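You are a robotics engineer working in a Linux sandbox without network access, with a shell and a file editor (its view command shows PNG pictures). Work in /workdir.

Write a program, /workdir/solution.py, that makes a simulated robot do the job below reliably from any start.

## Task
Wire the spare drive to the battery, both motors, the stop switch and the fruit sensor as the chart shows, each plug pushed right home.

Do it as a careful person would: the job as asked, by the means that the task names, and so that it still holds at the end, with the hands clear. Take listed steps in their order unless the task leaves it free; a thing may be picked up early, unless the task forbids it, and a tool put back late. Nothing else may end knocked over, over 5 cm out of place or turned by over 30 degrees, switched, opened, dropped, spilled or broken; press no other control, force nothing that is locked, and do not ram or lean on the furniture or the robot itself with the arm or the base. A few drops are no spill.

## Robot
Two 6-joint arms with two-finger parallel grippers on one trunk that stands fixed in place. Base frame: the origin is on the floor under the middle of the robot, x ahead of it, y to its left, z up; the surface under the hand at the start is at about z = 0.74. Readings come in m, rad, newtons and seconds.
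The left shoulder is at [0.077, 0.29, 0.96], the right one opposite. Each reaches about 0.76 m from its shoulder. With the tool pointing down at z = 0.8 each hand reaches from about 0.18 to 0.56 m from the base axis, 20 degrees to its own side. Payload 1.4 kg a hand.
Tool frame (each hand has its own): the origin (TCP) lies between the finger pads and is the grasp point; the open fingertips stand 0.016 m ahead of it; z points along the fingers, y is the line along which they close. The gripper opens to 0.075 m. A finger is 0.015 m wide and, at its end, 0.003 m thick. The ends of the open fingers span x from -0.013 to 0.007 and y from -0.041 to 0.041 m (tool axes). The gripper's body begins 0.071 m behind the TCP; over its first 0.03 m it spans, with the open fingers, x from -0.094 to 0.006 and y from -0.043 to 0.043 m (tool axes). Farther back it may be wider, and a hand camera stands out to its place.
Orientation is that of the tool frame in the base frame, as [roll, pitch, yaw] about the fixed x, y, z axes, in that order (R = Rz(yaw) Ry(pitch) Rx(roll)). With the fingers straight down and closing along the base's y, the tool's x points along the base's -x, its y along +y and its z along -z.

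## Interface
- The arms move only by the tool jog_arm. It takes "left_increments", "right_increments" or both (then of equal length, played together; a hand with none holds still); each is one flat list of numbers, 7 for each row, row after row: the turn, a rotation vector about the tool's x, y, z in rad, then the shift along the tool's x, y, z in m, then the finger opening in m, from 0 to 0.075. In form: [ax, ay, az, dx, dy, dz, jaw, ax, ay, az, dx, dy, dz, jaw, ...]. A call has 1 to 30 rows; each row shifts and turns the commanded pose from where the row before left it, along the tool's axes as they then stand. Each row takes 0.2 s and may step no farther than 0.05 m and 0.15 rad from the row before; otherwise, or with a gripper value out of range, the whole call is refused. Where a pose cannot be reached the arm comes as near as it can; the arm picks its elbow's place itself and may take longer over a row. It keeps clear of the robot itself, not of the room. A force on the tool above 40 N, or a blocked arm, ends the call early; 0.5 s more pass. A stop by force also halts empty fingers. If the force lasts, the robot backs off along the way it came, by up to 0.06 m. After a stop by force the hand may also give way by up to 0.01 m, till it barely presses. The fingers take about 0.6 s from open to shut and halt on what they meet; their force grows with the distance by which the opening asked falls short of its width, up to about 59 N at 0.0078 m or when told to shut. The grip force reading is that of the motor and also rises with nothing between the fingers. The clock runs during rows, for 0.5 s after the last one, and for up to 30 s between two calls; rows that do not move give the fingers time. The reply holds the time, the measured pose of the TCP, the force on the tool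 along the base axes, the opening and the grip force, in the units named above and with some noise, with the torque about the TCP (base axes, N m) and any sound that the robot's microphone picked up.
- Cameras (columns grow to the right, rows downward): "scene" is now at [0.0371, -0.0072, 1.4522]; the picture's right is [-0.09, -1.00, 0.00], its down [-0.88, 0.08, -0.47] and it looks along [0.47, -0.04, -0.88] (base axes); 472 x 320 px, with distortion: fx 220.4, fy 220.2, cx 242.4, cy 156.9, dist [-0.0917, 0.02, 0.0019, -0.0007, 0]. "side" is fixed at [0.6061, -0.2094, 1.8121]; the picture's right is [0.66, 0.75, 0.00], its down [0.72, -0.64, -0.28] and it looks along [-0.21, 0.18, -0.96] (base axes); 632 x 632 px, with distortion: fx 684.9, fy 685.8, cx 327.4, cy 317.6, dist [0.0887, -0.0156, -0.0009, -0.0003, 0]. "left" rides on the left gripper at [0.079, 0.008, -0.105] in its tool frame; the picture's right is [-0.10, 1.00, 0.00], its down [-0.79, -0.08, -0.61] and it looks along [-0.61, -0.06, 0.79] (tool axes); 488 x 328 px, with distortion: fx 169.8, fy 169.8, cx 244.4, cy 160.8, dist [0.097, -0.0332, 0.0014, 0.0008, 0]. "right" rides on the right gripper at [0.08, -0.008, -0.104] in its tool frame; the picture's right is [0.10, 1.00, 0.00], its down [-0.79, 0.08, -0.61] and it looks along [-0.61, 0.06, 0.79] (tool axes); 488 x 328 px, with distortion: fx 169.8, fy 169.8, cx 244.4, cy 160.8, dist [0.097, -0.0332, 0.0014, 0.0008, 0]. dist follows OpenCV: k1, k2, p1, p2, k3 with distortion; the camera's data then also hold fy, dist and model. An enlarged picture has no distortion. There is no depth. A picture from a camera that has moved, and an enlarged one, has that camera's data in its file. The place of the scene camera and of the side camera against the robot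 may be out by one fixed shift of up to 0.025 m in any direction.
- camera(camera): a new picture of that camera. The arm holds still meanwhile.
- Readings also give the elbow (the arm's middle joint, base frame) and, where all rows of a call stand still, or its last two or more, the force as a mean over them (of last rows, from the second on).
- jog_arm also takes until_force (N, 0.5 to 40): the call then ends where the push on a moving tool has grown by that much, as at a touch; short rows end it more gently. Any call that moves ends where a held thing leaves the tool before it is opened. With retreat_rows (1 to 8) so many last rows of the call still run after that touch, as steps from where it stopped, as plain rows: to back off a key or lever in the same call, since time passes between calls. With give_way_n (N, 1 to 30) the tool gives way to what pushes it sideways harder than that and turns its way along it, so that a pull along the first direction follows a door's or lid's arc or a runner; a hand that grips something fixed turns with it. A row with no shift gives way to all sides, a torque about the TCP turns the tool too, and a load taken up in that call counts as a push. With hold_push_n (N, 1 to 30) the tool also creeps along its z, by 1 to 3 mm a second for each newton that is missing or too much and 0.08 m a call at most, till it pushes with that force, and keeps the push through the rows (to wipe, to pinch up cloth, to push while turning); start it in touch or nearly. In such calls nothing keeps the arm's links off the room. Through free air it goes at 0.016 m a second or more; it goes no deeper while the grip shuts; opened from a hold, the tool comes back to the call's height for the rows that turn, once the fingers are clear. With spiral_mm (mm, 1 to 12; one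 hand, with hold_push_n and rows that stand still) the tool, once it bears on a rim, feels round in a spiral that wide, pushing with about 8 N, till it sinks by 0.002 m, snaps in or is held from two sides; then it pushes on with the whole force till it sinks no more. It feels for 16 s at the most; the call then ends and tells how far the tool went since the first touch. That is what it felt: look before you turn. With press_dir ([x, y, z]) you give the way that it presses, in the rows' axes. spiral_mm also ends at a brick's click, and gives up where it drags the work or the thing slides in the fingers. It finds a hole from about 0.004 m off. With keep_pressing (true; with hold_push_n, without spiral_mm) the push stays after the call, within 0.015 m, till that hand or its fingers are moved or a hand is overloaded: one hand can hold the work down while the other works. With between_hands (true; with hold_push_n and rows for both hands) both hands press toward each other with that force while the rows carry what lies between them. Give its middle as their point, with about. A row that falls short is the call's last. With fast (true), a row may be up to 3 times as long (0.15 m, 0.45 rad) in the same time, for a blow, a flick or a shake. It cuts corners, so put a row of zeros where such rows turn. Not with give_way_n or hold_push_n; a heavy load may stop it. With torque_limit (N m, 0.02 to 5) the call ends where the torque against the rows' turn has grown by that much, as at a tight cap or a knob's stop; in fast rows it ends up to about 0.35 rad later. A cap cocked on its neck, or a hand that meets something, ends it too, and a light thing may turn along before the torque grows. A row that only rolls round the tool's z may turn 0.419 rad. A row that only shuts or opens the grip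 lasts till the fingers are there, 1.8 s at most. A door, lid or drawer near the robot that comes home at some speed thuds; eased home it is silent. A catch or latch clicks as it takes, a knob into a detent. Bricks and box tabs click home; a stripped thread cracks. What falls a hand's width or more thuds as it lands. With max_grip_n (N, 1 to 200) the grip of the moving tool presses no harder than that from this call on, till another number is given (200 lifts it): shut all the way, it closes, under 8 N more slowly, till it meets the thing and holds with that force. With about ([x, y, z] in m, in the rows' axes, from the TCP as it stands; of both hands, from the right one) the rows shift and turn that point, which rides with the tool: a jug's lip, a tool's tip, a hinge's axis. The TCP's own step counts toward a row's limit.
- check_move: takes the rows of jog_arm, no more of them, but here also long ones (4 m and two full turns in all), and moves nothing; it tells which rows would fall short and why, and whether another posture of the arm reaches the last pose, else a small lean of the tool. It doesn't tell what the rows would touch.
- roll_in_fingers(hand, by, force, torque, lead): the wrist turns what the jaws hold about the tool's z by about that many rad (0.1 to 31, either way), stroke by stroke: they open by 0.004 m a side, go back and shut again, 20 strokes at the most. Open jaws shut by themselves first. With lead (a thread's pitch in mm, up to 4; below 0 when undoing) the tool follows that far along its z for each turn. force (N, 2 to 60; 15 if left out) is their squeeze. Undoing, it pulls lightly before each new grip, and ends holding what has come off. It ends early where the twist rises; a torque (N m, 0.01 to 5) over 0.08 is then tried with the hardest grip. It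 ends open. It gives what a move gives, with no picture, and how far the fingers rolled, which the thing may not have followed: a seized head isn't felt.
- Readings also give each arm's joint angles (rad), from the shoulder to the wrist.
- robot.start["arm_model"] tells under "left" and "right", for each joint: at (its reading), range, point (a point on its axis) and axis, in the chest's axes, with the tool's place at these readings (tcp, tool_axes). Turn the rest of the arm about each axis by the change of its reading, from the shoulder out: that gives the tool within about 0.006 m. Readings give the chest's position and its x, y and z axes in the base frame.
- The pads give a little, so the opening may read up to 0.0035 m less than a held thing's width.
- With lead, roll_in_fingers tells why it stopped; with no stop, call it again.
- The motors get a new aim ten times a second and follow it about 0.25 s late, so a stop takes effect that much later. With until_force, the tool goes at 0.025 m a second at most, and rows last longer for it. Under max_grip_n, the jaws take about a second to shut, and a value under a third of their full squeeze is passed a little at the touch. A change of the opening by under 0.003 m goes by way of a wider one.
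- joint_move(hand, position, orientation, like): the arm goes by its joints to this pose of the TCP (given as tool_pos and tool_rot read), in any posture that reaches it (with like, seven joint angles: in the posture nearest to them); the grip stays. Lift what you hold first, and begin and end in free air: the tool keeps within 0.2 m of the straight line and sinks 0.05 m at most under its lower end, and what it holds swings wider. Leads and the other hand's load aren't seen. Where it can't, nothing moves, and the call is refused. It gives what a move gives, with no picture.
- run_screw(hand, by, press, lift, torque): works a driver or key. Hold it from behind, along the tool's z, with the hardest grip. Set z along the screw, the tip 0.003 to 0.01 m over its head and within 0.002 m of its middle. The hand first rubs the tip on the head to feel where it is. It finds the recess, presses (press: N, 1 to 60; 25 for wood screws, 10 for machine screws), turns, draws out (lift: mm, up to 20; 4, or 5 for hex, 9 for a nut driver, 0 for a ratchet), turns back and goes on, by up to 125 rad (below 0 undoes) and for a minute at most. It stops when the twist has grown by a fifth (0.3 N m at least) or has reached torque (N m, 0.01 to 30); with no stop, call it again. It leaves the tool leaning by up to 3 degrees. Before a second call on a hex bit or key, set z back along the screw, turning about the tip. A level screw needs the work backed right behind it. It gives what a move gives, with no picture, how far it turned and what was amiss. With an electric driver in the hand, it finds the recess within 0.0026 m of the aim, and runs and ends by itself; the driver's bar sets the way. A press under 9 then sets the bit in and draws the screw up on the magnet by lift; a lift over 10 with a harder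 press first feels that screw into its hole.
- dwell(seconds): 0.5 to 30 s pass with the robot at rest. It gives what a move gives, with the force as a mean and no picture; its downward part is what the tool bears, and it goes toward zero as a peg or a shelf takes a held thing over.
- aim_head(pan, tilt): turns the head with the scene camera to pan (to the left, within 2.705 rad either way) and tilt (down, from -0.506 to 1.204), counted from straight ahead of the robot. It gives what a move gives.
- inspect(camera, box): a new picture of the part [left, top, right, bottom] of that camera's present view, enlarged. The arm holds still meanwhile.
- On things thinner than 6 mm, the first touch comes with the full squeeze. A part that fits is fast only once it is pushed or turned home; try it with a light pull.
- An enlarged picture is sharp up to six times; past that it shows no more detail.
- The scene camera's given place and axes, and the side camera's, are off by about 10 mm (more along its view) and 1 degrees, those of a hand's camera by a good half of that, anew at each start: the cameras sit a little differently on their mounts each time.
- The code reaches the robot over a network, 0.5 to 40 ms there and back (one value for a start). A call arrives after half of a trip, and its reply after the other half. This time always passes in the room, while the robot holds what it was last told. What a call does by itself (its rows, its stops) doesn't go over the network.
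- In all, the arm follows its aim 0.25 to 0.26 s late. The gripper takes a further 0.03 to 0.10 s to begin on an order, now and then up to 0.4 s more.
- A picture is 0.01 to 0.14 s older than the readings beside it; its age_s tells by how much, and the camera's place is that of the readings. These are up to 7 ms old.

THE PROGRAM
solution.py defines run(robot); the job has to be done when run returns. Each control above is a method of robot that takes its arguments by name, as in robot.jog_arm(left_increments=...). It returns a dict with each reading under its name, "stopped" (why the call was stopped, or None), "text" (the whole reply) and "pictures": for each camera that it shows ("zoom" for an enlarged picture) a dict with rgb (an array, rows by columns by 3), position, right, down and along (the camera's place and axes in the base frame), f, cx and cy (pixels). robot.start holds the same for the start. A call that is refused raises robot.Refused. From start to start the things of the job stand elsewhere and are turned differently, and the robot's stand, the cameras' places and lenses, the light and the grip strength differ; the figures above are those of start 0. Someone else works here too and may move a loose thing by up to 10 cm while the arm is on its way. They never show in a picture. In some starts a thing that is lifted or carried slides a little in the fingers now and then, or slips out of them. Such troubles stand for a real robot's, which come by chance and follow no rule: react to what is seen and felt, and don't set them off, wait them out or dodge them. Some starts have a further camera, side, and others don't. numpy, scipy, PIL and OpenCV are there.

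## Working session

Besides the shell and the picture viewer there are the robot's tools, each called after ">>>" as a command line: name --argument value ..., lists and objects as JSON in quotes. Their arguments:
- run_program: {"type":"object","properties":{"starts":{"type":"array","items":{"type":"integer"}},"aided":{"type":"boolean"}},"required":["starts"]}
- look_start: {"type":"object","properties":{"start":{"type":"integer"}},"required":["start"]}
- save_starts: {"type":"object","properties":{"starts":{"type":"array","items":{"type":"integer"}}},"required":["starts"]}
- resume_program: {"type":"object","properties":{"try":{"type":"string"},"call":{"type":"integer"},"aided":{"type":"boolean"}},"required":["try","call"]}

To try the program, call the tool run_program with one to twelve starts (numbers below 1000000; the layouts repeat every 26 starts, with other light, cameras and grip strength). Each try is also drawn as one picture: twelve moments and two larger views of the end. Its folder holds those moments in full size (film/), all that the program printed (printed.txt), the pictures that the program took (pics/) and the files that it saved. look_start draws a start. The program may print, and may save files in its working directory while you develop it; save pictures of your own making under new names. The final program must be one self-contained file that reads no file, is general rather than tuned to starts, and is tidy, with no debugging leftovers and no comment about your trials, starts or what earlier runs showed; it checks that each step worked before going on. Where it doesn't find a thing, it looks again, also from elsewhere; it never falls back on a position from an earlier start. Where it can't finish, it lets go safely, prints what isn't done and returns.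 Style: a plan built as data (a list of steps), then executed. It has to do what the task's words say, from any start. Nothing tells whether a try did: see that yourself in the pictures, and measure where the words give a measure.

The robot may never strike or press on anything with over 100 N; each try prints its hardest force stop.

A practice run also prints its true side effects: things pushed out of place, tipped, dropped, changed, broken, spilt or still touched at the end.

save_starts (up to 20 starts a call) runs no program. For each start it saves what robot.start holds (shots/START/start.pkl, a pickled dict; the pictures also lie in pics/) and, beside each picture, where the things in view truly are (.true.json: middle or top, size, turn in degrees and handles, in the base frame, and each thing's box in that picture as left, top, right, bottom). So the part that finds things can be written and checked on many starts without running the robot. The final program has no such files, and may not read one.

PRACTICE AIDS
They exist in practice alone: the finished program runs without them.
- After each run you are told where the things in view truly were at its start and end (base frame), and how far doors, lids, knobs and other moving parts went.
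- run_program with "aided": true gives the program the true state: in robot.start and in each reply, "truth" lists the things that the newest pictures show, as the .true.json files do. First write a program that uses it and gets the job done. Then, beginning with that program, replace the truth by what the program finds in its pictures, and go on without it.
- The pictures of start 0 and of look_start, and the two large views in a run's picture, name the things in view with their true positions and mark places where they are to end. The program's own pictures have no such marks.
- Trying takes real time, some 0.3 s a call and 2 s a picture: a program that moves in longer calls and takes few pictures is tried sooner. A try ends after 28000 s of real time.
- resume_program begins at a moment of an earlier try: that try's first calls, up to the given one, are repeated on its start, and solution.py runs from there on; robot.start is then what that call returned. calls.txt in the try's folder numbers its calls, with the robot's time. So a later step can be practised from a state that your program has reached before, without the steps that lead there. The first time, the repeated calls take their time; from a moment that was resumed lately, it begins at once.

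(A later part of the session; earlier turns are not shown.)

```bash
cd /workdir && cat src/d_*.py src/e_*.py
```

```text
# ---------------------------------------------------------------- moving an arm

JOINTS = [0, 1, 3, 4, 5, 6]
FRICTION = np.array([5, 19, 14, 15, 12, 10]) * 1e-3  # by how much each motor trails its command
SLACK = np.array([2.6, 0.5, 0, 0, 1.5, 0]) * 1e-3  # by how much each link trails its motor
SAG = np.array([0, 29, 21, 42, 0, 0]) * 1e-3  # by how much it gives for each m of the hand's lever
STIFFNESS = np.array([80, 80, 80, 10, 10, 10])  # N m for each rad that a motor is held back
ROW_TURN, ROW_SHIFT = 0.12, 0.04
JAW_OPEN = 0.075


def hand_pose(place, heading, lean):
    """The tool with its fingers down, then swung forward by `lean` and turned to `heading`."""
    return shift(*place) @ turn(z=heading) @ turn(y=np.pi - lean)


def stages(first, last, radians, metres, least=1):
    """Evenly spaced poses that lead from one pose to another in steps no longer than given."""
    six = gap(first, last)
    count = max(least, int(max(norm(six[:3]) / radians, norm(six[3:]) / metres)) + 1)
    return [first @ nudge(six * (step + 1) / count) for step in range(count)]


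def rows_through(poses):
    return [gap(*pair) for pair in zip(poses, poses[1:])]


class Chain:
    """The kinematics of one arm, in the base frame."""

    def __init__(self, start, side):
        model = start["arm_model"][side]
        chest = pose(np.transpose(start["chest axes"]), start["chest position"])
        self.rest = np.array(model["at"])[JOINTS]
        self.low, self.high = (np.array(model["range"])[JOINTS] + [0.03, -0.03]).T
        self.pivots = apply(chest, model["point"])[JOINTS]
        self.axes = unit_length(np.array(model["axis"])[JOINTS] @ chest[:3, :3].T)
        self.skews = np.array([np.cross(np.eye(3), axis) for axis in self.axes])
        axes = Rotation.from_matrix(np.transpose(model["tool_axes"])).as_matrix()
        self.rest_tool = chest @ pose(axes, model["tcp"])

    def links(self, angles):
        """The tool's pose, and a point on each joint's axis with its direction."""
        change = (angles - self.rest)[:, None, None]
        turns = np.eye(3) + np.sin(change) * self.skews
        turns += (1 - np.cos(change)) * self.skews @ self.skews
        frame, pivots, axes = np.eye(4), [], []
        for rotation, pivot, axis in zip(turns, self.pivots, self.axes):
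            pivots.append(frame[:3, :3] @ pivot + frame[:3, 3])
            axes.append(frame[:3, :3] @ axis)
            frame = frame @ pose(rotation, pivot - rotation @ pivot)
        return frame @ self.rest_tool, np.array(pivots), np.array(axes)

    def tool(self, angles):
        return self.links(angles)[0]

    def sag(self, angles):
        tool, pivots, axes = self.links(angles)
        return -SAG * np.cross(axes, apply(tool, [0, 0, -0.09]) - pivots)[:, 2]

    def solve(self, goal, angles, free=np.ones(6), turn_weight=0.3):
        """The angles that come nearest to `goal` by the `free` joints, and by how far they miss."""
        for _ in range(40):
            tool, pivots, axes = self.links(angles)
            twist = Rotation.from_matrix(goal[:3, :3] @ tool[:3, :3].T).as_rotvec()
            error = np.r_[goal[:3, 3] - tool[:3, 3], turn_weight * twist]
            rates = np.vstack([np.cross(axes, tool[:3, 3] - pivots).T, turn_weight * axes.T]) * free
            step = np.linalg.solve(rates.T @ rates + 1e-4 * np.eye(6), rates.T @ error)
            step /= max(1, 2 * abs(step).max())
            step = np.clip(angles + step, self.low, self.high) - angles
            angles = angles + step
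            if abs(step).max() < 1e-4:
                break
        return angles, norm(error)


class Arm:
    """Moves one arm by its readings. `lead` is how far each motor's command is ahead of it."""

    def __init__(self, robot, side):
        self.robot, self.side = robot, side
        self.chain = Chain(robot.start, side)
        self.lead = np.zeros(6)
        self.jaw = JAW_OPEN
        self.take_in(robot.start)

    @property
    def angles(self):
        return self.motors - SLACK * np.clip(1.5 * self.lead / FRICTION, -1, 1)

    def read(self, name):
        return np.array(self.reply[f"{self.side}_{name}"])

    def take_in(self, reply):
        self.reply = reply
        rotation = Rotation.from_euler("xyz", self.read("tool_rot")).as_matrix()
        self.told_tool = pose(rotation, self.read("tool_pos"))
        self.motors = self.chain.solve(self.told_tool, self.read("joint angles")[JOINTS])[0]

    def increments(self, rows):
        return {f"{self.side}_increments": [float(v) for row in rows for v in (*row, self.jaw)]}

    def play(self, commands, rest, pace=1, **options):
        """Leads the command through lists of joint angles, then rests for some rows."""
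        commands = [self.motors + self.lead] + commands
        aims = [self.chain.tool(commands[0])]
        for command in commands[1:]:
            aims += stages(aims[-1], self.chain.tool(command), ROW_TURN, ROW_SHIFT, pace)
        rows = rows_through(aims) + [np.zeros(6)] * rest
        for at in range(0, len(rows), 30):
            try:
                self.take_in(self.robot.jog_arm(**self.increments(rows[at:at + 30]), **options))
            except self.robot.Refused as refusal:
                raise Setback(str(refusal)) from refusal
            if self.reply["stopped"] or "out of reach" in self.reply["text"]:
                self.lead = np.zeros(6)
                raise Setback(self.reply["stopped"] or f"the {self.side} arm falls short")
        self.lead = commands[-1] - self.motors

    def follow(self, path, rest=2):
        """Goes through free air by these joint angles, each command ahead by the friction."""
        commands, ahead, start = [], self.motors + self.lead - self.angles, self.motors
        for before, angles in zip([self.angles] + path, path):
            way = np.sign(angles - before) * (abs(angles - before) > 0.001)
            ahead = np.where(way, way * (FRICTION + SLACK), ahead)
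            commands.append(np.clip(angles + ahead, self.chain.low, self.chain.high))
        self.play(commands, rest)
        if abs(self.lead).max() > 0.2:
            self.lead = np.zeros(6)
            raise Setback(f"the {self.side} arm is held back")
        slid = way * (self.motors - start) > 0.003
        self.lead += 0.6 * slid * (way * FRICTION - self.lead)
        self.lead = np.clip(self.lead, -1.5 * FRICTION, 1.5 * FRICTION)

    def grip(self, opening):
        self.jaw = opening
        self.play([], rest=3)

    def twists(self, point, force, moment=np.zeros(3)):
        """How far the commands lead the motors while the arm exerts this force at this point."""
        tool, pivots, axes = self.chain.links(self.motors)
        return (np.cross(axes, apply(tool, point) - pivots) @ force + axes @ moment) / STIFFNESS

    def press(self, angles, point, force, **options):
        """Draws toward these angles and adds a force, given like its point in the tool's frame.

        The joints are soft, so each is wound up by just its share of the load: that pushes
        without bending the wrist.
        """
        ahead = (FRICTION + SLACK) * np.clip((angles - self.angles) / 0.003, -1, 1)
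        load = self.twists(point, self.told_tool[:3, :3] @ force)
        self.play([angles + ahead + load], **{"rest": 2, "pace": 3, **options})

    def relax(self):
        """Takes the load off the joints, going by the force that their motors feel."""
        for _ in range(4):
            wound = -self.twists(np.zeros(3), self.read("ft_force"), self.read("moment"))
            if (abs(wound) < FRICTION + 0.035).all():
                break
            self.lead = 0.9 * wound
            self.play([self.motors], rest=1, pace=2)
        self.lead = np.zeros(6)

# ---------------------------------------------------------------- a hand that sees where it is

FINGERTIP = np.array([0.007, 0.0015, 0.016])  # its corner next to the camera; y is from the pad
FINGER_OUTLINE = np.array([(0.007, 0, 0.016), (-0.005, 0, 0.016), (0.007, 0.003, 0.016),
                           (0.008, 0.008, -0.01), (0.008, 0, -0.07), (-0.07, 0, -0.06),
                           (0.008, 0.032, -0.065), (-0.07, 0.032, -0.065)])
GRIPPER_BODY = corners(np.array([-0.041, 0, -0.09]), [0.049, 0.07, 0.03])

USUAL_BENCH = shift(0.53, 0, TABLE_Z)  # where in the base frame the search for the row begins
# What is unknown of a hand: its joints' zeros, the camera's mount, the bench's yaw and place.
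MODEL_DOUBT = np.r_[[0.04] * 6, spread(0.006, [0.005, 0.005, 0.008]), 0.015, 0.02, 0.02, 0.004]

# Where a hand looks at the row from: x, y out from the robot's middle, z, heading, lean.
LOOKOUTS = [(-0.07, 0.25, 0.125, 0, 40), (-0.07, 0.05, 0.125, 0, 40), (-0.05, -0.1, 0.1, 0, 40),
            (-0.12, 0.0, 0.1, -80, 40), (-0.1, 0.1, 0.12, -20, 15), (-0.15, 0.2, 0.1, -45, 40),
            (-0.08, 0.2, 0.14, 0, 10), (-0.12, 0.3, 0.1, 30, 40), (-0.13, 0.25, 0.11, 0, 40)]
# In the base frame: where the left hand waits, and the way round the shoulder that leads there.
PARKING, GATE = np.array([0.15, 0.55, 1.0]), np.array([0.32, 0.42, 0.97])
ELBOW_RANGE = (0.8, 2.8)
CLEAR_OF_TRUNK = 0.19  # the least x of a hand's camera in the base frame
TRAVEL_HEIGHT = 0.15
HOIST_HEIGHT, HOIST_SPAN = 0.55, 0.55
CLEAR_OF_ROW = -0.085  # behind this x a hand may turn any way


def on_fingers(points, width):
    """Points of one finger, with y counted from its pad, on both fingers in the tool's frame."""
    return [(points + [0, width / 2, 0]) * [1, side, 1] for side in (1, -1)]


def find_fingertips(views, mount):
    """The rays to the open fingertips, from pictures of them against various backgrounds."""
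    brightest = np.max([view.rgb.mean(axis=2) for view in views], axis=0)
    steps, rays = np.arange(-0.018, 0.018, 0.0001), []
    for tip in apply(inv(mount), on_fingers(FINGERTIP, JAW_OPEN)):
        across = mount[1, :3]
        inward = unit_length(np.cross(tip, across))
        points = tip + steps[:, None, None] * inward + steps[None, :, None] * across
        patch = sample(brightest, views[0].pixels(points))
        level = (np.percentile(patch, 2) + np.percentile(patch[:len(steps) // 2], 50)) / 2
        count, labels = cv2.connectedComponents((patch < level).astype(np.uint8))
        finger = labels == np.argmax(np.bincount(labels[-1], minlength=count + 1)[1:]) + 1
        top = np.argmax(finger.sum(axis=1) > 10)
        widths = finger[top:top + 60].sum(axis=1)
        if top < 10 or len(widths) < 60 or not 40 < widths[-1] < 130:
            return None
        found = points[top, np.nonzero(finger[top:top + 10])[1]].mean(axis=0)
        rays.append(found[:2] / found[2])
    return np.array(rays)


class Hand(Arm):
    """An arm in the bench frame, with a model that is fitted to what its camera sees of the row.

    `drift` is what the model misses at the place where the hand last took its bearings.
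    """

    def __init__(self, robot, side):
        super().__init__(robot, side)
        self.sign = 1 if side == "left" else -1
        self.camera = Camera(robot, side)
        self.colours = None
        self.told_mount = inv(self.told_tool) @ View(robot.start["pictures"][side]).told_pose
        self.rough_bench, self.drift = USUAL_BENCH, np.eye(4)
        self.errors = np.zeros(len(MODEL_DOUBT))
        self.offsets, self.mount, self.bench = self.model(self.errors)
        self.fixes = []
        self.fingertips = None

    def model(self, errors):
        """The joints' offsets, the camera in the tool's frame and the bench in the base frame."""
        bench = self.rough_bench @ turn(z=errors[12]) @ shift(*errors[13:])
        return errors[:6], self.told_mount @ nudge(errors[6:12]), bench

    @property
    def tool(self):
        angles = self.angles + self.chain.sag(self.angles) + self.offsets
        return inv(self.bench @ self.drift) @ self.chain.tool(angles)

    def solve(self, goal, angles, **options):
        bend = self.chain.sag(angles) + self.offsets
        angles, miss = self.chain.solve(self.bench @ self.drift @ goal, angles + bend, **options)
        return angles - bend, miss

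    def refine_model(self):
        def residuals(errors):
            offsets, mount, bench = self.model(errors)
            parts = [errors / MODEL_DOUBT]
            parts += [gap(bench @ camera, self.chain.tool(angles + offsets) @ mount)
                      / spread(0.004, 0.001) for angles, camera in self.fixes]
            if self.fingertips is not None:
                tips = apply(inv(mount), on_fingers(FINGERTIP, JAW_OPEN))
                parts.append((tips[:, :2] / tips[:, 2:] - self.fingertips).ravel() / 0.001)
            return np.concatenate(parts)

        self.errors = least_squares(residuals, self.errors, x_scale=MODEL_DOUBT, loss="soft_l1",
                                    f_scale=2, max_nfev=15).x
        self.offsets, self.mount, self.bench = self.model(self.errors)

    def look(self, points=None):
        """A picture enlarged on these points of the bench, with the gripper masked."""
        view = self.camera.look(None if points is None else
                                apply(inv(self.tool @ self.mount), points))
        for part in on_fingers(FINGER_OUTLINE, self.read("grip_width")) + [GRIPPER_BODY]:
            view.mask_out(apply(inv(self.mount), part), 0.02)
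        return view

    def look_at_row(self):
        return [self.look(), self.look(corners((0, self.tool[1, 3], 0.035), [0, 0.08, 0.04]))]

    def take_bearings(self, views, sockets, doubt, reaches=NEAR_SEARCH):
        """Corrects the hand's pose by these views of the row; gives the sockets that fit it."""
        guess = self.tool @ self.mount
        camera, seen = locate_camera(views, guess, guess, doubt, sockets, reaches)
        self.drift = self.drift @ guess @ inv(camera)
        return seen

    def sight_plug(self, colour, guess, doubt):
        """The pose of the plug that lies within `doubt` of `guess`, or None."""
        camera = self.tool @ self.mount
        region = apply(inv(camera) @ guess, corners(0, [0.028, 0.012, 0.012] + 2 * doubt[3:]))
        view = self.camera.look(region)
        found = find_plug(view, self.colours, colour, inv(camera) @ guess, doubt)
        return None if found is None else camera @ found

    def add_fix(self):
        """Refines the model by where the row is seen from the present pose."""
        views, guess = self.look_at_row(), self.tool @ self.mount
        doubt = spread(0.04, [0.015, 0.02, 0.01]) / (1 + min(len(self.fixes), 2))
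        for search in (False, True)[len(self.fixes) < 2:]:
            camera = match_colours(views[0], guess, doubt) if search else guess
            camera, seen = locate_camera(views, camera, guess, doubt, SOCKETS, WIDE_SEARCH)
            if len(seen) >= 3:
                self.fixes.append((self.angles + self.chain.sag(self.angles), camera))
                self.refine_model()
                return

    def calibrate(self, bench):
        """Looks at the row from several poses and fits the model to what it sees."""
        self.rough_bench = self.bench = bench
        tips = apply(inv(self.told_mount), corners(FINGERTIP * [1, 0, 1], [0.02, 0.06, 0.005]))
        tip_views = []
        with suppress(Setback):
            self.move(self.waypoint(GATE))
        for count, (x, y, z, heading, lean) in enumerate(LOOKOUTS * 2, start=1):
            place = (x, self.sign * y - bench[1, 3], z)
            lookout = hand_pose(place, *np.radians([self.sign * heading, lean]))
            if self.reaches(lookout):
                with suppress(Setback):
                    self.move(lookout, rest=3)
                self.add_fix()
                tip_views.append(self.camera.look(tips))
            if count >= len(LOOKOUTS) and len(self.fixes) >= 5:
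                self.fingertips = find_fingertips(tip_views, self.told_mount)
                if self.fingertips is not None:
                    self.refine_model()
                    self.colours = Colours(self.look(), self.tool @ self.mount)
                    return
        raise Setback(f"the {self.side} hand's camera cannot make out the units")

    def stretch(self, place):
        """How far from the shoulder a place is, seen from above."""
        return norm(apply(self.bench, place)[:2] - self.chain.pivots[0, :2])

    def aloft(self, place):
        """The tool held level and outward, high over this place or as near as it gets in y."""
        shoulder = apply(inv(self.bench), self.chain.pivots[0])
        ahead = place[0] - shoulder[0]
        farthest = np.sqrt(HOIST_SPAN ** 2 - ahead ** 2)
        aside = np.clip(place[1] - shoulder[1], -farthest, farthest)
        return hand_pose((place[0], shoulder[1] + aside, HOIST_HEIGHT), np.arctan2(aside, ahead),
                         np.pi / 2)

    def reaches(self, goal):
        """Whether the tool can take this pose, off the trunk and with travel in every joint."""
        if (self.bench @ goal @ self.mount)[0, 3] < CLEAR_OF_TRUNK:
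            return False
        angles, miss = self.solve(goal, self.chain.rest)
        spare = np.minimum(angles - self.chain.low, self.chain.high - angles)
        return miss < 0.0005 and spare.min() > 0.03 and ELBOW_RANGE[0] < angles[2] < ELBOW_RANGE[1]

    def move(self, *goals, rest=2):
        """Takes the tool along straight lines through these poses, turning it as best it can."""
        path = [self.angles]
        for first, last in zip((self.tool, *goals), goals):
            for stage in stages(first, last, 0.09, 0.03):
                path.append(self.solve(stage, path[-1], turn_weight=0.06)[0])
        self.follow(path[1:-1] + [self.solve(goals[-1], path[-1])[0]], rest)

    def settle(self, goal, within):
        """Homes in on a pose. The last steps use only the wrist, as the rest moves in jerks."""
        self.move(goal)
        for free in [np.ones(6)] * 2 + [np.array([0, 0, 0, 1, 1, 0])] * 2:
            error = gap(self.tool, goal)
            if norm(error[3:]) < within and norm(error[:3]) < 0.03:
                break
            weight = 0.3 if free.all() else 0.02
            self.follow([self.solve(goal, self.angles, free=free, turn_weight=weight)[0]])

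    def waypoint(self, place):
        """The tool's pose at a place of the base frame that is given for the left hand."""
        return inv(self.bench) @ hand_pose(place * [1, self.sign, 1], self.sign * 0.35, 0)

    def way_to(self, goal):
        """The poses that lead from the parking place over the table and down to this one."""
        return [self.waypoint(GATE), shift(z=max(0, TRAVEL_HEIGHT - goal[2, 3])) @ goal, goal]

    def gets_to(self, goal):
        """Whether the parked hand reaches this pose by a way that keeps off the robot's body."""
        if not self.reaches(goal):
            return False
        way = [self.chain.tool(self.solve(each, self.chain.rest)[0]) for each in self.way_to(goal)]
        reply = self.robot.check_move(**self.increments(rows_through([self.told_tool] + way)))
        return "body" not in reply["text"]

    def park(self):
        """Rises clear of the table and goes to the side, out of the head camera's view."""
        self.drift = np.eye(4)
        self.jaw = JAW_OPEN
        for _ in range(4):
            x, y, z = self.tool[:3, 3]
            above = pose(self.tool[:3, :3], (min(x, CLEAR_OF_ROW), y, max(z, TRAVEL_HEIGHT)))
            with suppress(Setback):
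                return self.move(above, self.waypoint(GATE), self.waypoint(PARKING))
        raise Setback(f"the {self.side} hand cannot get clear of the table")
```

```bash
cd /workdir && cat src/f_*.py src/g_*.py
```

```text
# ---------------------------------------------------------------- the table from above

HEAD_AIMS = [(0.0, 1.05), (0.15, 1.1), (-0.15, 1.0)]
MAP_X = np.arange(TABLE_FRONT, 0.08, 0.001)
MAP_Y = np.arange(-TABLE_HALF_WIDTH, TABLE_HALF_WIDTH, 0.001)
STRIPS = np.array_split(MAP_Y, 4)
ALONG_PLUG = np.arange(-0.03, 0.0251, 0.002)
HOME_WITHIN = 0.002

# A loose plug; `covered` lists the places along it where another lead lies over it.
Plug = namedtuple("Plug", "colour pose covered")
# The loose plugs, the gap before each plug in a socket, and for each lead a map of where it lies.
Survey = namedtuple("Survey", "loose gaps leads")
# The points of a cable from above, and at each the colour of the lead that lies over it, if any.
Course = namedtuple("Course", "points under")


def seated(socket, short=0.0):
    """The pose of a plug in this socket that is `short` of home."""
    return shift(*SOCKETS[socket].place) @ shift(-PLUG_HALF[0] - short)


def sight_gap(view, camera, colours, socket):
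    """How far the plug in this socket is from home, or None if there is none in it."""
    guess = inv(camera) @ seated(socket, 0.002)
    doubt = np.array([0.25, 0.01, 0.01, 0.003, 0.0002, 0.0001])
    found = find_plug(view, colours, COLOUR_AT[socket], guess, doubt)
    if found is None:
        return None
    x, y, z = (inv(seated(socket)) @ camera @ found)[:3, 3]
    return -x if np.hypot(y, z) < 0.003 else None


def bounds(strip):
    return corners((MAP_X.mean(), strip.mean(), 0.01), [0.175, 0.18, 0.01])


def mask_standing(view, camera, gaps):
    """Hides the units and the plugs in their sockets."""
    boxes = [corners((low + high) / 2, (high - low) / 2) for low, high in zip(BOX_LOW, BOX_HIGH)]
    for points in boxes + [apply(seated(*entry), corners(0, PLUG_HALF)) for entry in gaps.items()]:
        view.mask_out(apply(inv(camera), points), 0.001)


def flatten(view, camera, maps, strip, height):
    """The colour maps of a strip of the table from straight above, for things at this height."""
    spots = np.stack(np.broadcast_arrays(MAP_X[:, None], strip[None], height), axis=-1)
    pixels = view.pixels(apply(inv(camera), spots))
    shown = view.shows(pixels) & (abs(strip) < TABLE_HALF_WIDTH)
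    return {name: sample(image, pixels) * shown for name, image in maps.items()}


def spot_plugs(view, camera, maps, strip):
    """The plugs on this strip of the table, each with how surely it is one."""
    wider = np.arange(strip[0] - 0.02, strip[-1] + 0.02, 0.001)
    flat = flatten(view, camera, maps, wider, PLUG_HALF[2])
    headings = [turn(z=angle) for angle in np.linspace(0, 2 * np.pi, 36, endpoint=False)]
    doubt = np.array([0.2, 0.1, 0.15, 0.004, 0.002, 0.0015])
    boot = np.outer(np.arange(-0.023, -0.016, 0.002), [1, 0, 0])
    top = np.interp(ALONG_PLUG, [-0.025, -0.017, -0.015, 0.015, 0.017], [3, 6, 9, 9, 3]) * 1e-3
    ridge = np.column_stack([ALONG_PLUG, 0 * top, top])

    def at(image, plugs, points):
        return sample(image, view.pixels(np.array([apply(plug, points) for plug in plugs])))

    found = []
    for colour in LEAD_COLOURS:
        others = other_leads(maps, colour)
        cover = cv2.GaussianBlur(flat[colour], (0, 0), 6)
        peaks = (cover > 0.4) & (cover == cv2.dilate(cover, np.ones((15, 15))))
        for row, column in sorted(zip(*np.nonzero(peaks)), key=lambda peak: -cover[peak])[:5]:
            spot = inv(camera) @ shift(MAP_X[row], wider[column], PLUG_HALF[2])
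            trials = [spot @ heading @ shift(along)
                      for heading in headings for along in (-0.006, 0, 0.006)]
            fits = sum(at(image, trials, points).mean(axis=1) for image, points in [
                (maps["black"], boot), (maps[colour] + others / 2, boot - [0.011, 0, 0]),
                (2 * maps[colour] + others, corners(0, [0.011, 0.004, 0.004]))])
            plug, score = search_plug(view, maps, colour, trials[np.argmax(fits)], doubt)
            if score > 0.35:
                pin = (ALONG_PLUG > PLUG_HALF[0]) * at(maps["white"], [plug], ridge)[0]
                covered = ALONG_PLUG[at(others, [plug], ridge)[0] - pin > 0.7]
                found.append((score, Plug(colour, camera @ plug, covered)))
    return found


def likeliest(found, gaps):
    """The surest of these finds, so that no lead has more than two plugs."""
    loose = []
    for _, plug in sorted(found, key=lambda entry: -entry[0]):
        same = [other.pose[:3, 3] for other in loose if other.colour == plug.colour]
        count = len(same) + sum(COLOUR_AT[socket] == plug.colour for socket in gaps)
        if count < 2 and all(norm(place - plug.pose[:3, 3]) > 0.015 for place in same):
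            loose.append(plug)
    return loose


def trace(leads, colour, first, last):
    """A cable's course between two places, as the cheapest way over the maps of the leads."""
    shares = np.array([cv2.blur(leads[name], (2, 2))[::2, ::2] for name in LEAD_COLOURS])
    own = shares[LEAD_COLOURS.index(colour)]
    costs = 1 + 2 * (1 - own) + 15 * np.maximum(1 - shares.sum(axis=0), 0)
    cells = np.arange(own.size).reshape(own.shape)
    sources = np.tile(cells[:-1, 1:-1].ravel(), 4)
    steps = np.repeat([(0, 1), (1, -1), (1, 0), (1, 1)], len(sources) // 4, axis=0)
    targets = sources + steps @ [own.shape[1], 1]
    weights = (costs.flat[sources] + costs.flat[targets]) * norm(steps, axis=1)
    places = np.array(list(product(MAP_X[::2], MAP_Y[::2])))
    start, end = [np.argmin(norm(places[sources] - place[:2], axis=1)) for place in (first, last)]
    graph = coo_matrix((weights, (sources, targets)), shape=(own.size, own.size))
    before = dijkstra(graph, directed=False, indices=sources[end], return_predecessors=True)[1]
    path = [sources[start]]
    while before[path[-1]] >= 0:
        path.append(before[path[-1]])
    along = shares.reshape(len(shares), -1)[:, path]
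    hidden = (own.flat[path] < 0.15) & (along.max(axis=0) > 0.6)
    return Course(places[path], np.where(hidden, np.array(LEAD_COLOURS)[along.argmax(axis=0)], ""))


class Overview:
    """The head's camera, placed in the bench frame by the row of units."""

    def __init__(self, robot):
        self.camera = Camera(robot, "scene")
        for pan, tilt in HEAD_AIMS:
            robot.aim_head(pan=pan, tilt=tilt)
            whole = self.camera.look()
            guess = inv(USUAL_BENCH) @ whole.told_pose
            self.place = match_colours(whole, guess, np.array([5, 5, 20, 40, 70, 10]) * 1e-3)
            views = [self.look(corners((0, y, 0.04), [0, 0.16, 0.04])) for y in (0.26, 0, -0.28)]
            self.place, sockets = locate_camera(views, self.place, guess, spread(0.03, 1), SOCKETS,
                                                WIDE_SEARCH)
            if len(sockets) >= 7:
                self.bench = shift(*(whole.told_pose @ inv(self.place))[:2, 3], TABLE_Z)
                self.colours = Colours(whole, self.place)
                return
        raise Setback("the row of units is not in sight")

    def look(self, points):
        return self.camera.look(apply(inv(self.place), points))

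    def gap_at(self, socket, view):
        """The gap before the plug in this socket; looks closer unless it is plainly home."""
        short = sight_gap(view, self.place, self.colours, socket)
        if short is None or short > HOME_WITHIN / 2:
            view = self.look(apply(seated(socket), corners(0, 0.03)))
            short = sight_gap(view, self.place, self.colours, socket)
        return short

    def survey(self, filled):
        """Looks at the sockets that should be `filled`, and at everything on the table."""
        views = [self.look(bounds(strip)) for strip in STRIPS]
        ends = [strip[-1] for strip in STRIPS]
        gaps = {socket: self.gap_at(socket, views[np.searchsorted(ends, SOCKETS[socket].place[1])])
                for socket in sorted(filled)}
        gaps = {socket: short for socket, short in gaps.items() if short is not None}
        found, flats = [], []
        for view, strip in zip(views, STRIPS):
            mask_standing(view, self.place, gaps)
            maps = self.colours.maps(view.rgb)
            found += spot_plugs(view, self.place, maps, strip)
            maps["white"] *= self.colours.outshines_table(view.rgb)
            flats.append(flatten(view, self.place, maps, strip, 0.003))
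        leads = {name: np.clip(3 * np.hstack([flat[name] for flat in flats]) - 0.7, 0, 1)
                 for name in LEAD_COLOURS}
        return Survey(likeliest(found, gaps), gaps, leads)


def search_table(hand, gaps):
    """The plugs that a hand's camera finds from a few places over its half of the table."""
    found = []
    with suppress(Setback):
        hand.move(hand.waypoint(GATE))
        for y in hand.sign * np.array([0.4, 0.2, 0]):
            hand.move(hand_pose((-0.15, y, TRAVEL_HEIGHT), 0, 0), rest=3)
            for strip in sorted(STRIPS, key=lambda strip: abs(strip.mean() - y))[:2]:
                view, camera = hand.look(bounds(strip)), hand.tool @ hand.mount
                mask_standing(view, camera, gaps)
                found += spot_plugs(view, camera, hand.colours.maps(view.rgb), strip)
    hand.park()
    return found

# ---------------------------------------------------------------- choosing grasps and places

PUSH_LEAN = np.radians(40)  # a plug gripped with this lean can be pushed into any socket
GRIP_AHEAD = 0.009  # how far a gripped plug's middle is ahead of the tool's
HOVER = 0.07
ABOVE_CABLES = 0.008  # fingertips this high over the table close over a cable
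RISE_X = -0.145  # from this x on, a wired cable rises toward its socket
ARM_SPAN = 0.68
LANE_X = -0.115  # the middle of the strip of table where leads are laid

# Where a plug may be laid down: x, y, heading.
SPOT_X, SPOT_Y = np.arange(-0.18, -0.075, 0.01), np.arange(-0.52, 0.53, 0.02)
SPOTS = np.reshape(np.meshgrid(SPOT_X, SPOT_Y, np.radians(np.arange(-90, 91, 15))), (3, -1))

# A finger in sections from its tip up: z, x of its front edge, thickness.
FINGER_SECTIONS = np.array([(16, -6, 3), (1, -19, 5), (-20, -35, 11), (-34, -51, 17),
                            (-44, -70, 22), (-52, -94, 29), (-71, -94, 30)]) * 1e-3
FINGER_SKIN = np.array([
    (x, y, z) for z in np.arange(0.016, -0.072, -0.006)
    for front, thickness in [[np.interp(-z, -FINGER_SECTIONS[:, 0], FINGER_SECTIONS[:, k])
                              for k in (1, 2)]]
    for x in np.linspace(front, 0.007, 2 + int(-front / 0.012)) for y in (0, thickness)])
BODY_SKIN = np.array([
    *product(np.linspace(-0.094, 0.006, 7), (-0.045, 0, 0.045), (-0.071, -0.086, -0.101)),
    *product((0.02, 0.04, 0.062, 0.08, 0.098), (-0.022, 0, 0.022), (-0.088, -0.105, -0.122))])

# A way to grip: the tool in the plug's frame, the opening, the part of the plug that the fingers
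# need free, where the fingertips close (z from the table), and whether it can be inserted so.
Grasp = namedtuple("Grasp", "cost tool opening span sweep inserts")
# What a hand is to do with a plug. `spot` is where to lay it down, if only for want of better.
Move = namedtuple("Move", "cost action hand plug grasp socket spot hoist", defaults=[None] * 3)
# How far along y a lead is first drawn, where it is then lifted until it hangs free of all
# others, and where its lower plug is landed.
Hoist = namedtuple("Hoist", "draw foot landing")


def by_cost(choices):
    return sorted(choices, key=lambda choice: choice.cost)


def list_grasps():
    """From the plain grasp to those that are high, skewed, tipped sideways or off the middle."""
    grasps = []
    tips = [(0, 0.0045), (0, ABOVE_CABLES), *product((-12, 12, -24, 24), [0.001])]
    for skew, (roll, lowest), lean, along in product((0, -15, 15, -30, 30), tips, (40, 25, 10, 0),
                                                     (0, 0.012)):
        cost = abs(skew) / 20 + abs(roll) / 10 + (40 - lean) / 15 + 100 * along
        cost += 1.5 * (lowest == ABOVE_CABLES)
        skew, roll, lean = np.radians([skew, roll, lean])
        opening = max(0.025 if roll else 0.028, 0.022 / np.cos(skew) + 0.018 * abs(np.tan(skew)))
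        behind = GRIP_AHEAD * np.sin(lean) / np.sin(PUSH_LEAN)
        tool = turn(z=skew) @ turn(x=roll) @ hand_pose((-behind, 0, 0), 0, lean)
        ends = apply(tool, np.concatenate(on_fingers(FINGER_SKIN[:4], opening)))
        tool = shift(along, 0, lowest - PLUG_HALF[2] - ends[:, 2].min()) @ tool
        span = (along - 0.009 - 0.008 * np.tan(lean), along + 0.008)
        ends[:, 2] -= ends[:, 2].min()
        sweep = np.concatenate([ends + [along + x, 0, lowest] for x in (-0.016, 0, 0.016)])
        grasps.append(Grasp(cost, tool, opening, span, sweep, along == 0 and lean == PUSH_LEAN))
    return by_cost(grasps)


GRASPS = list_grasps()
PLAIN = GRASPS[0]


def level(plug):
    """The plug's pose less its roll."""
    x, y, z = plug[:3, 0]
    return shift(*plug[:3, 3]) @ turn(z=np.arctan2(y, x)) @ turn(y=-np.arcsin(z))


def squared(grasp):
    """The tool in the plug's frame once the closing fingers have turned the plug square."""
    square = Rotation.align_vectors([[0, 1, 0]], [grasp.tool[:3, 1]])[0].as_matrix()
    along = shift(np.mean(grasp.span))
    tool = along @ pose(square) @ inv(along) @ grasp.tool
    return shift(y=-tool[1, 3]) @ tool


def grasp_pose(plug, grasp):
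    """The tool's pose for this grasp, with the fingertips kept off the table."""
    tool = level(plug) @ grasp.tool
    tips = apply(tool, np.concatenate(on_fingers(FINGER_SKIN[:4], grasp.opening)))
    return shift(z=max(0, 0.001 - tips[:, 2].min())) @ tool


def raised(tool, height):
    """The tool drawn up between its fingers, so that they pass nothing beside them."""
    across = tool[:3, 1]
    return shift(*height * unit_length([0, 0, 1] - across[2] * across)) @ tool


def clearance(tool, opening, plugs):
    """How near the gripper comes to the units and to the plugs at these poses."""
    points = apply(tool, np.concatenate(on_fingers(FINGER_SKIN, opening) + [BODY_SKIN]))
    outside = [np.maximum(BOX_LOW[:, None] - points, points - BOX_HIGH[:, None])]
    outside += [abs(apply(inv(plug), points)[None] + [0.003, 0, 0]) - PLUG_HALF - [0.007, 0, 0]
                for plug in plugs]
    return norm(np.maximum(np.concatenate(outside), 0), axis=-1).min()


def place_of(plug):
    return plug.pose[:3, 3]


def obstacles(survey, but):
    return ([plug.pose for plug in survey.loose if plug is not but]
            + [seated(*entry) for entry in survey.gaps.items()])


def first_of(moves):
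    return next(filter(None, moves), None)


class Planner:
    """Chooses the next move on the table as a survey shows it.

    A lead's first plug is brought to its socket by way of a hoist, so that the lead comes to lie
    on top of all others, with its second plug on the bare table toward the end of the row.
    """

    def __init__(self, hands, survey, lifted, failed):
        self.hands, self.survey, self.lifted, self.failed = hands, survey, lifted, failed
        self.anchored = {COLOUR_AT[socket] for socket in survey.gaps}
        self.distances = {colour: cv2.distanceTransform(np.uint8(lead < 0.5), cv2.DIST_L2, 3)
                          for colour, lead in survey.leads.items()}

    def loose(self, colour):
        return [plug for plug in self.survey.loose if plug.colour == colour]

    def owner(self, colour):
        """The hand on the side of the unit that this lead goes to."""
        _, unit = CHART[colour]
        return self.hands[int(SOCKETS[unit].place[1] < 0)]

    def servers(self, socket):
        """The hands that can push a plug into this socket, the nearer one first."""
        hands = [hand for hand in self.hands if
                 all(hand.reaches(seated(socket, short) @ PLAIN.tool) for short in (-0.01, 0.04))]
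        return sorted(hands, key=lambda hand: hand.stretch(SOCKETS[socket].place))

    def room(self, colours, places):
        """How far these places are from the leads of these colours."""
        cells = 1000 * (places[..., 1::-1] - [MAP_Y[0], MAP_X[0]])
        distances = [sample(self.distances[colour], cells) for colour in colours]
        return 0.001 * np.min([np.full(cells.shape[:-1], 1000), *distances], axis=0)

    def lifted_since(self, colour):
        """The leads that were lifted later than this one, and so may lie over it."""
        return takewhile(lambda other: other != colour, reversed(self.lifted))

    def hoisting(self, move):
        """Adds to a move how its lead is lifted clear of the others, and the cost of that.

        The lead is peeled off the table up to where another lies over it. From under a wired
        lead it is drawn out flat, or it would catch on the loop and pull that out.
        """
        plug = move.plug
        ends = [other for other in self.loose(plug.colour) if other is not plug] or [plug]
        points, under = trace(self.survey.leads, plug.colour, place_of(plug), place_of(ends[0]))
        way = np.copysign(1, points[0, 1] - points[-1, 1])
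        along = way * points[:, 1]
        free = np.sum(np.cumsum(under != "") < 2)
        foot = along[-1 if free == len(points) else max(0, free - 50)]
        for colour in self.anchored & {*under, *self.lifted_since(plug.colour)}:
            crossings = along[self.room([colour], points[None])[0] < 0.005]
            anchors = [way * SOCKETS[socket].place[1] for socket in self.survey.gaps
                       if COLOUR_AT[socket] == colour]
            if len(crossings):
                foot = max(foot, crossings.max() + 0.15, max(anchors) + 0.1)
        place = np.array([LANE_X, way * min(foot, SPOT_Y[-1]), 0])
        draw = max(0, way * place[1] - along[0])
        cost = 40 * draw + 100 * (draw > 0 and move.hand.stretch(place) > ARM_SPAN)
        return move._replace(cost=move.cost + cost, hoist=Hoist(way * draw, place, None))

    def snagging(self, plug, grasp):
        """The cost of the risk that this grasp catches another lead along with the plug."""
        others = set(LEAD_COLOURS) - {plug.colour}
        sweep = apply(level(plug.pose), grasp.sweep)[None]
        lying = (self.room(others, sweep) < 0.005) & (grasp.sweep[:, 2] < ABOVE_CABLES)
        rising = (self.room(others & self.anchored, sweep) < 0.005) & (sweep[..., 0] > RISE_X)
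        covered = (grasp.span[0] < plug.covered) & (plug.covered < grasp.span[1])
        return np.inf if lying.any() or covered.any() else 10 * rising.any()

    def grasp(self, hand, plug, to_insert=False):
        """The plainest grasp of this plug that the hand reaches without touching anything else.

        It is none that has failed at this place, and each one that has adds to its cost.
        """
        if hand.stretch(place_of(plug)) > ARM_SPAN:
            return None
        plugs = [other for other in obstacles(self.survey, plug)
                 if norm(other[:3, 3] - place_of(plug)) < 0.22]
        failed = [move.grasp.tool for move in self.failed
                  if move.hand is hand and norm(place_of(move.plug) - place_of(plug)) < 0.01]
        grasps = [grasp._replace(cost=grasp.cost + self.snagging(plug, grasp) + 2 * len(failed))
                  for grasp in GRASPS if (grasp.inserts or not to_insert)
                  and all(grasp.tool is not other for other in failed)]
        for grasp in by_cost(grasp for grasp in grasps if grasp.cost < np.inf):
            tool = grasp_pose(plug.pose, grasp)
            if (all(clearance(raised(tool, height), grasp.opening, plugs) > 0.0025
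                    for height in (0, 0.015, 0.03, 0.05, HOVER))
                    and hand.reaches(raised(tool, HOVER)) and hand.gets_to(tool)):
                return grasp
        return None

    def spot(self, move, takers, near, far_end):
        """A bare place `near` another to which the move can bring its plug for one of `takers`."""
        hand, plug = move.hand, move.plug
        x, y, heading = SPOTS
        places = np.column_stack([x, y, 0 * x + PLUG_HALF[2]])
        ways = np.column_stack([np.cos(heading), np.sin(heading), 0 * x])
        axes = places + np.multiply.outer([-0.025, -0.01, 0.005, 0.018], ways)
        free = self.room(set(LEAD_COLOURS) - {plug.colour}, axes).min(axis=0)
        free = np.minimum(free, self.room(self.anchored - {plug.colour}, axes).min(axis=0) - 0.01)
        costs = norm((places - near) * [10, 4, 0], axis=1) + 60 * np.maximum(0.022 - free, 0)
        costs += 10 * np.maximum(TABLE_FRONT + 0.06 - (x - 0.08 * ways[:, 0]), 0)
        costs -= 0.4 * (unit_length(places - far_end) * ways).sum(axis=1)
        if plug.colour in self.anchored:
            costs[norm(places - 0.06 * ways - far_end, axis=1) > CABLE_LENGTH - 0.08] = np.inf
            costs[norm(places - place_of(plug), axis=1) < 0.04] = np.inf
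        plugs = obstacles(self.survey, plug)
        for index in np.argsort(costs)[:np.isfinite(costs).sum()]:
            spot = shift(*places[index]) @ turn(z=heading[index])
            tool = spot @ squared(move.grasp)
            takes = [spot @ turn(z=skew) @ PLAIN.tool for skew in (-0.15, 0.15)]
            able = [taker for taker in takers if taker.stretch(places[index]) < ARM_SPAN]
            if (able and hand.stretch(places[index]) < ARM_SPAN
                    and clearance(spot @ PLAIN.tool, 0.04, plugs) > 0.008
                    and clearance(tool, 0.03, plugs) > 0.005 and hand.reaches(tool)
                    and any(all(map(taker.reaches, takes)) and all(map(taker.gets_to, takes))
                            for taker in able) and hand.gets_to(tool)):
                return spot
        return None

    def lane(self, move, held_y, way):
        """Where a hoisted lead is best laid: the place of the held plug, about at `held_y`, and
        that of the hanging one, which lies toward greater y if `way` is 1."""
        held = np.array(list(product(SPOT_X, held_y + np.arange(-0.06, 0.07, 0.02), SPOT_X[3:])))
        hanging = np.column_stack([held[:, 2], held[:, 1] + way * LEAD_LENGTH])
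        lines = np.linspace(held[:, :2], hanging, 48, axis=1)
        others = set(LEAD_COLOURS) - {move.plug.colour}
        crowding = np.maximum(0.03 - self.room(others - self.anchored, lines), 0)
        costs = 300 * crowding.mean(axis=1) + abs(held[:, 1] - held_y)
        costs += 30 * np.maximum(0.03 - self.room(others, lines[:, [0, -1]]), 0).sum(axis=1)
        costs += 20 * np.maximum(abs(lines[:, [0, -1], 0] - LANE_X) - 0.04, 0).sum(axis=1)
        costs += 100 * np.maximum(abs(lines[..., 1]).max(axis=1) - SPOT_Y[-1], 0)
        costs += [100 * max(move.hand.stretch([*place, 0]) - HOIST_SPAN, 0) for place in hanging]
        return np.c_[lines[np.argmin(costs), [0, -1]], np.zeros(2)]

    def landing(self, move):
        """A bare place for a hoisted lead's lower plug, out along the row from its socket."""
        hand = move.hand
        aim = [LANE_X, SOCKETS[move.socket].place[1] + 0.43 * hand.sign, 0]
        places = np.array([place for place in product(SPOT_X[3:], SPOT_Y, [0])
                           if hand.stretch(place) < HOIST_SPAN])
        free = self.room(set(LEAD_COLOURS) - {move.plug.colour}, places[None])[0]
        return places[np.argmin(norm(places - aim, axis=1) + 4 * np.maximum(0.04 - free, 0))]

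    def grips(self, colour):
        """The moves that take up this lead to lay it down."""
        return [Move(3 + grasp.cost + 6 * (hand is not self.owner(colour)), "lay_down", hand, plug,
                     grasp) for hand in self.hands for plug in self.loose(colour)
                for grasp in [self.grasp(hand, plug)] if grasp]

    def insertions(self, hands, colour, socket):
        """The moves by which one of these hands inserts a loose plug of this lead."""
        return [Move(grasp.cost + rank, "insert", hand, plug, grasp, socket)
                for rank, hand in enumerate(hands) for plug in self.loose(colour)
                for grasp in [self.grasp(hand, plug, to_insert=True)] if grasp]

    def placing(self, move):
        """Adds to a hoist where its lead is to lie; None if there is no place for it."""
        owner = self.owner(move.plug.colour)
        if move.socket:
            near, landing = [LANE_X, SOCKETS[move.socket].place[1], 0], self.landing(move)
        else:
            held_y = 0.48 * owner.sign if move.hand is owner else -owner.bench[1, 3] / 2
            near, landing = self.lane(move, held_y, -owner.sign)
            landing[1] = np.clip(landing[1] - 0.06 * owner.sign, *SPOT_Y[[0, -1]])  # draws it taut
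        move = move._replace(spot=self.spot(move, [owner], near, landing),
                             hoist=move.hoist._replace(landing=landing))
        return move if move.socket or move.spot is not None else None

    def best_hoist(self, moves):
        return first_of(map(self.placing, by_cost(map(self.hoisting, moves))))

    def clearing(self, colour):
        """The move that takes away the loose lead which lies nearest to the plugs of this one."""
        places = np.array([[place_of(plug) for plug in self.loose(colour)]])
        others = [other for other in LEAD_COLOURS if places.size and other != colour
                  and other not in self.anchored]
        others.sort(key=lambda other: self.room([other], places).min())
        return first_of(self.best_hoist(self.grips(other)) for other in others)

    def fetching(self, colour):
        """The next move that brings a plug of this lead beyond its unit, where no loop will lie."""
        owner, unit = self.owner(colour), SOCKETS[CHART[colour][1]]
        if colour in self.anchored or any(
                owner.sign * (place_of(plug) - unit.place)[1] > 0
                and self.grasp(owner, plug) for plug in self.loose(colour)):
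            return None
        return self.best_hoist(self.grips(colour)) or self.clearing(colour)

    def first_plug(self, colour, port, unit):
        owner = self.owner(colour)
        socket = port if owner in self.servers(port) else unit
        return self.best_hoist(self.insertions([owner], colour, socket) + self.grips(colour))

    def second_plug(self, colour, filled, socket):
        takers, anchor = self.servers(socket), seated(filled, 0.025)[:3, 3]
        near = [LANE_X, SOCKETS[socket].place[1], 0]
        for move in by_cost(self.insertions(takers, colour, socket)) or by_cost(self.grips(colour)):
            spot = self.spot(move, takers, near, anchor)
            if move.socket or spot is not None:
                return move._replace(spot=spot)
        return None

    def regrips(self, action, socket):
        """The moves that take hold of the plug in this socket, whose pin is covered by the unit."""
        colour = COLOUR_AT[socket]
        plug = Plug(colour, seated(socket, self.survey.gaps[socket]), np.array([PIN_TIP]))
        return [Move(6 * (hand is not self.owner(colour)), action, hand, plug, PLAIN, socket)
                for hand in self.servers(socket)]

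    def wiring(self, colour):
        """The next move for this lead, or None if it is wired or no move is possible.

        If the second plug cannot be had, the lead is hoisted anew by its first.
        """
        gaps, (port, unit) = self.survey.gaps, CHART[colour]
        for socket in port, unit:
            if gaps.get(socket, 0) > HOME_WITHIN:
                return first_of(self.regrips("press_home", socket))
        if colour not in self.anchored:
            return self.first_plug(colour, port, unit) or self.clearing(colour)
        filled, socket = (port, unit) if port in gaps else (unit, port)
        if socket in gaps:
            return None
        return (self.second_plug(colour, filled, socket) or self.clearing(colour)
                or self.best_hoist(self.regrips("insert", filled)))
```

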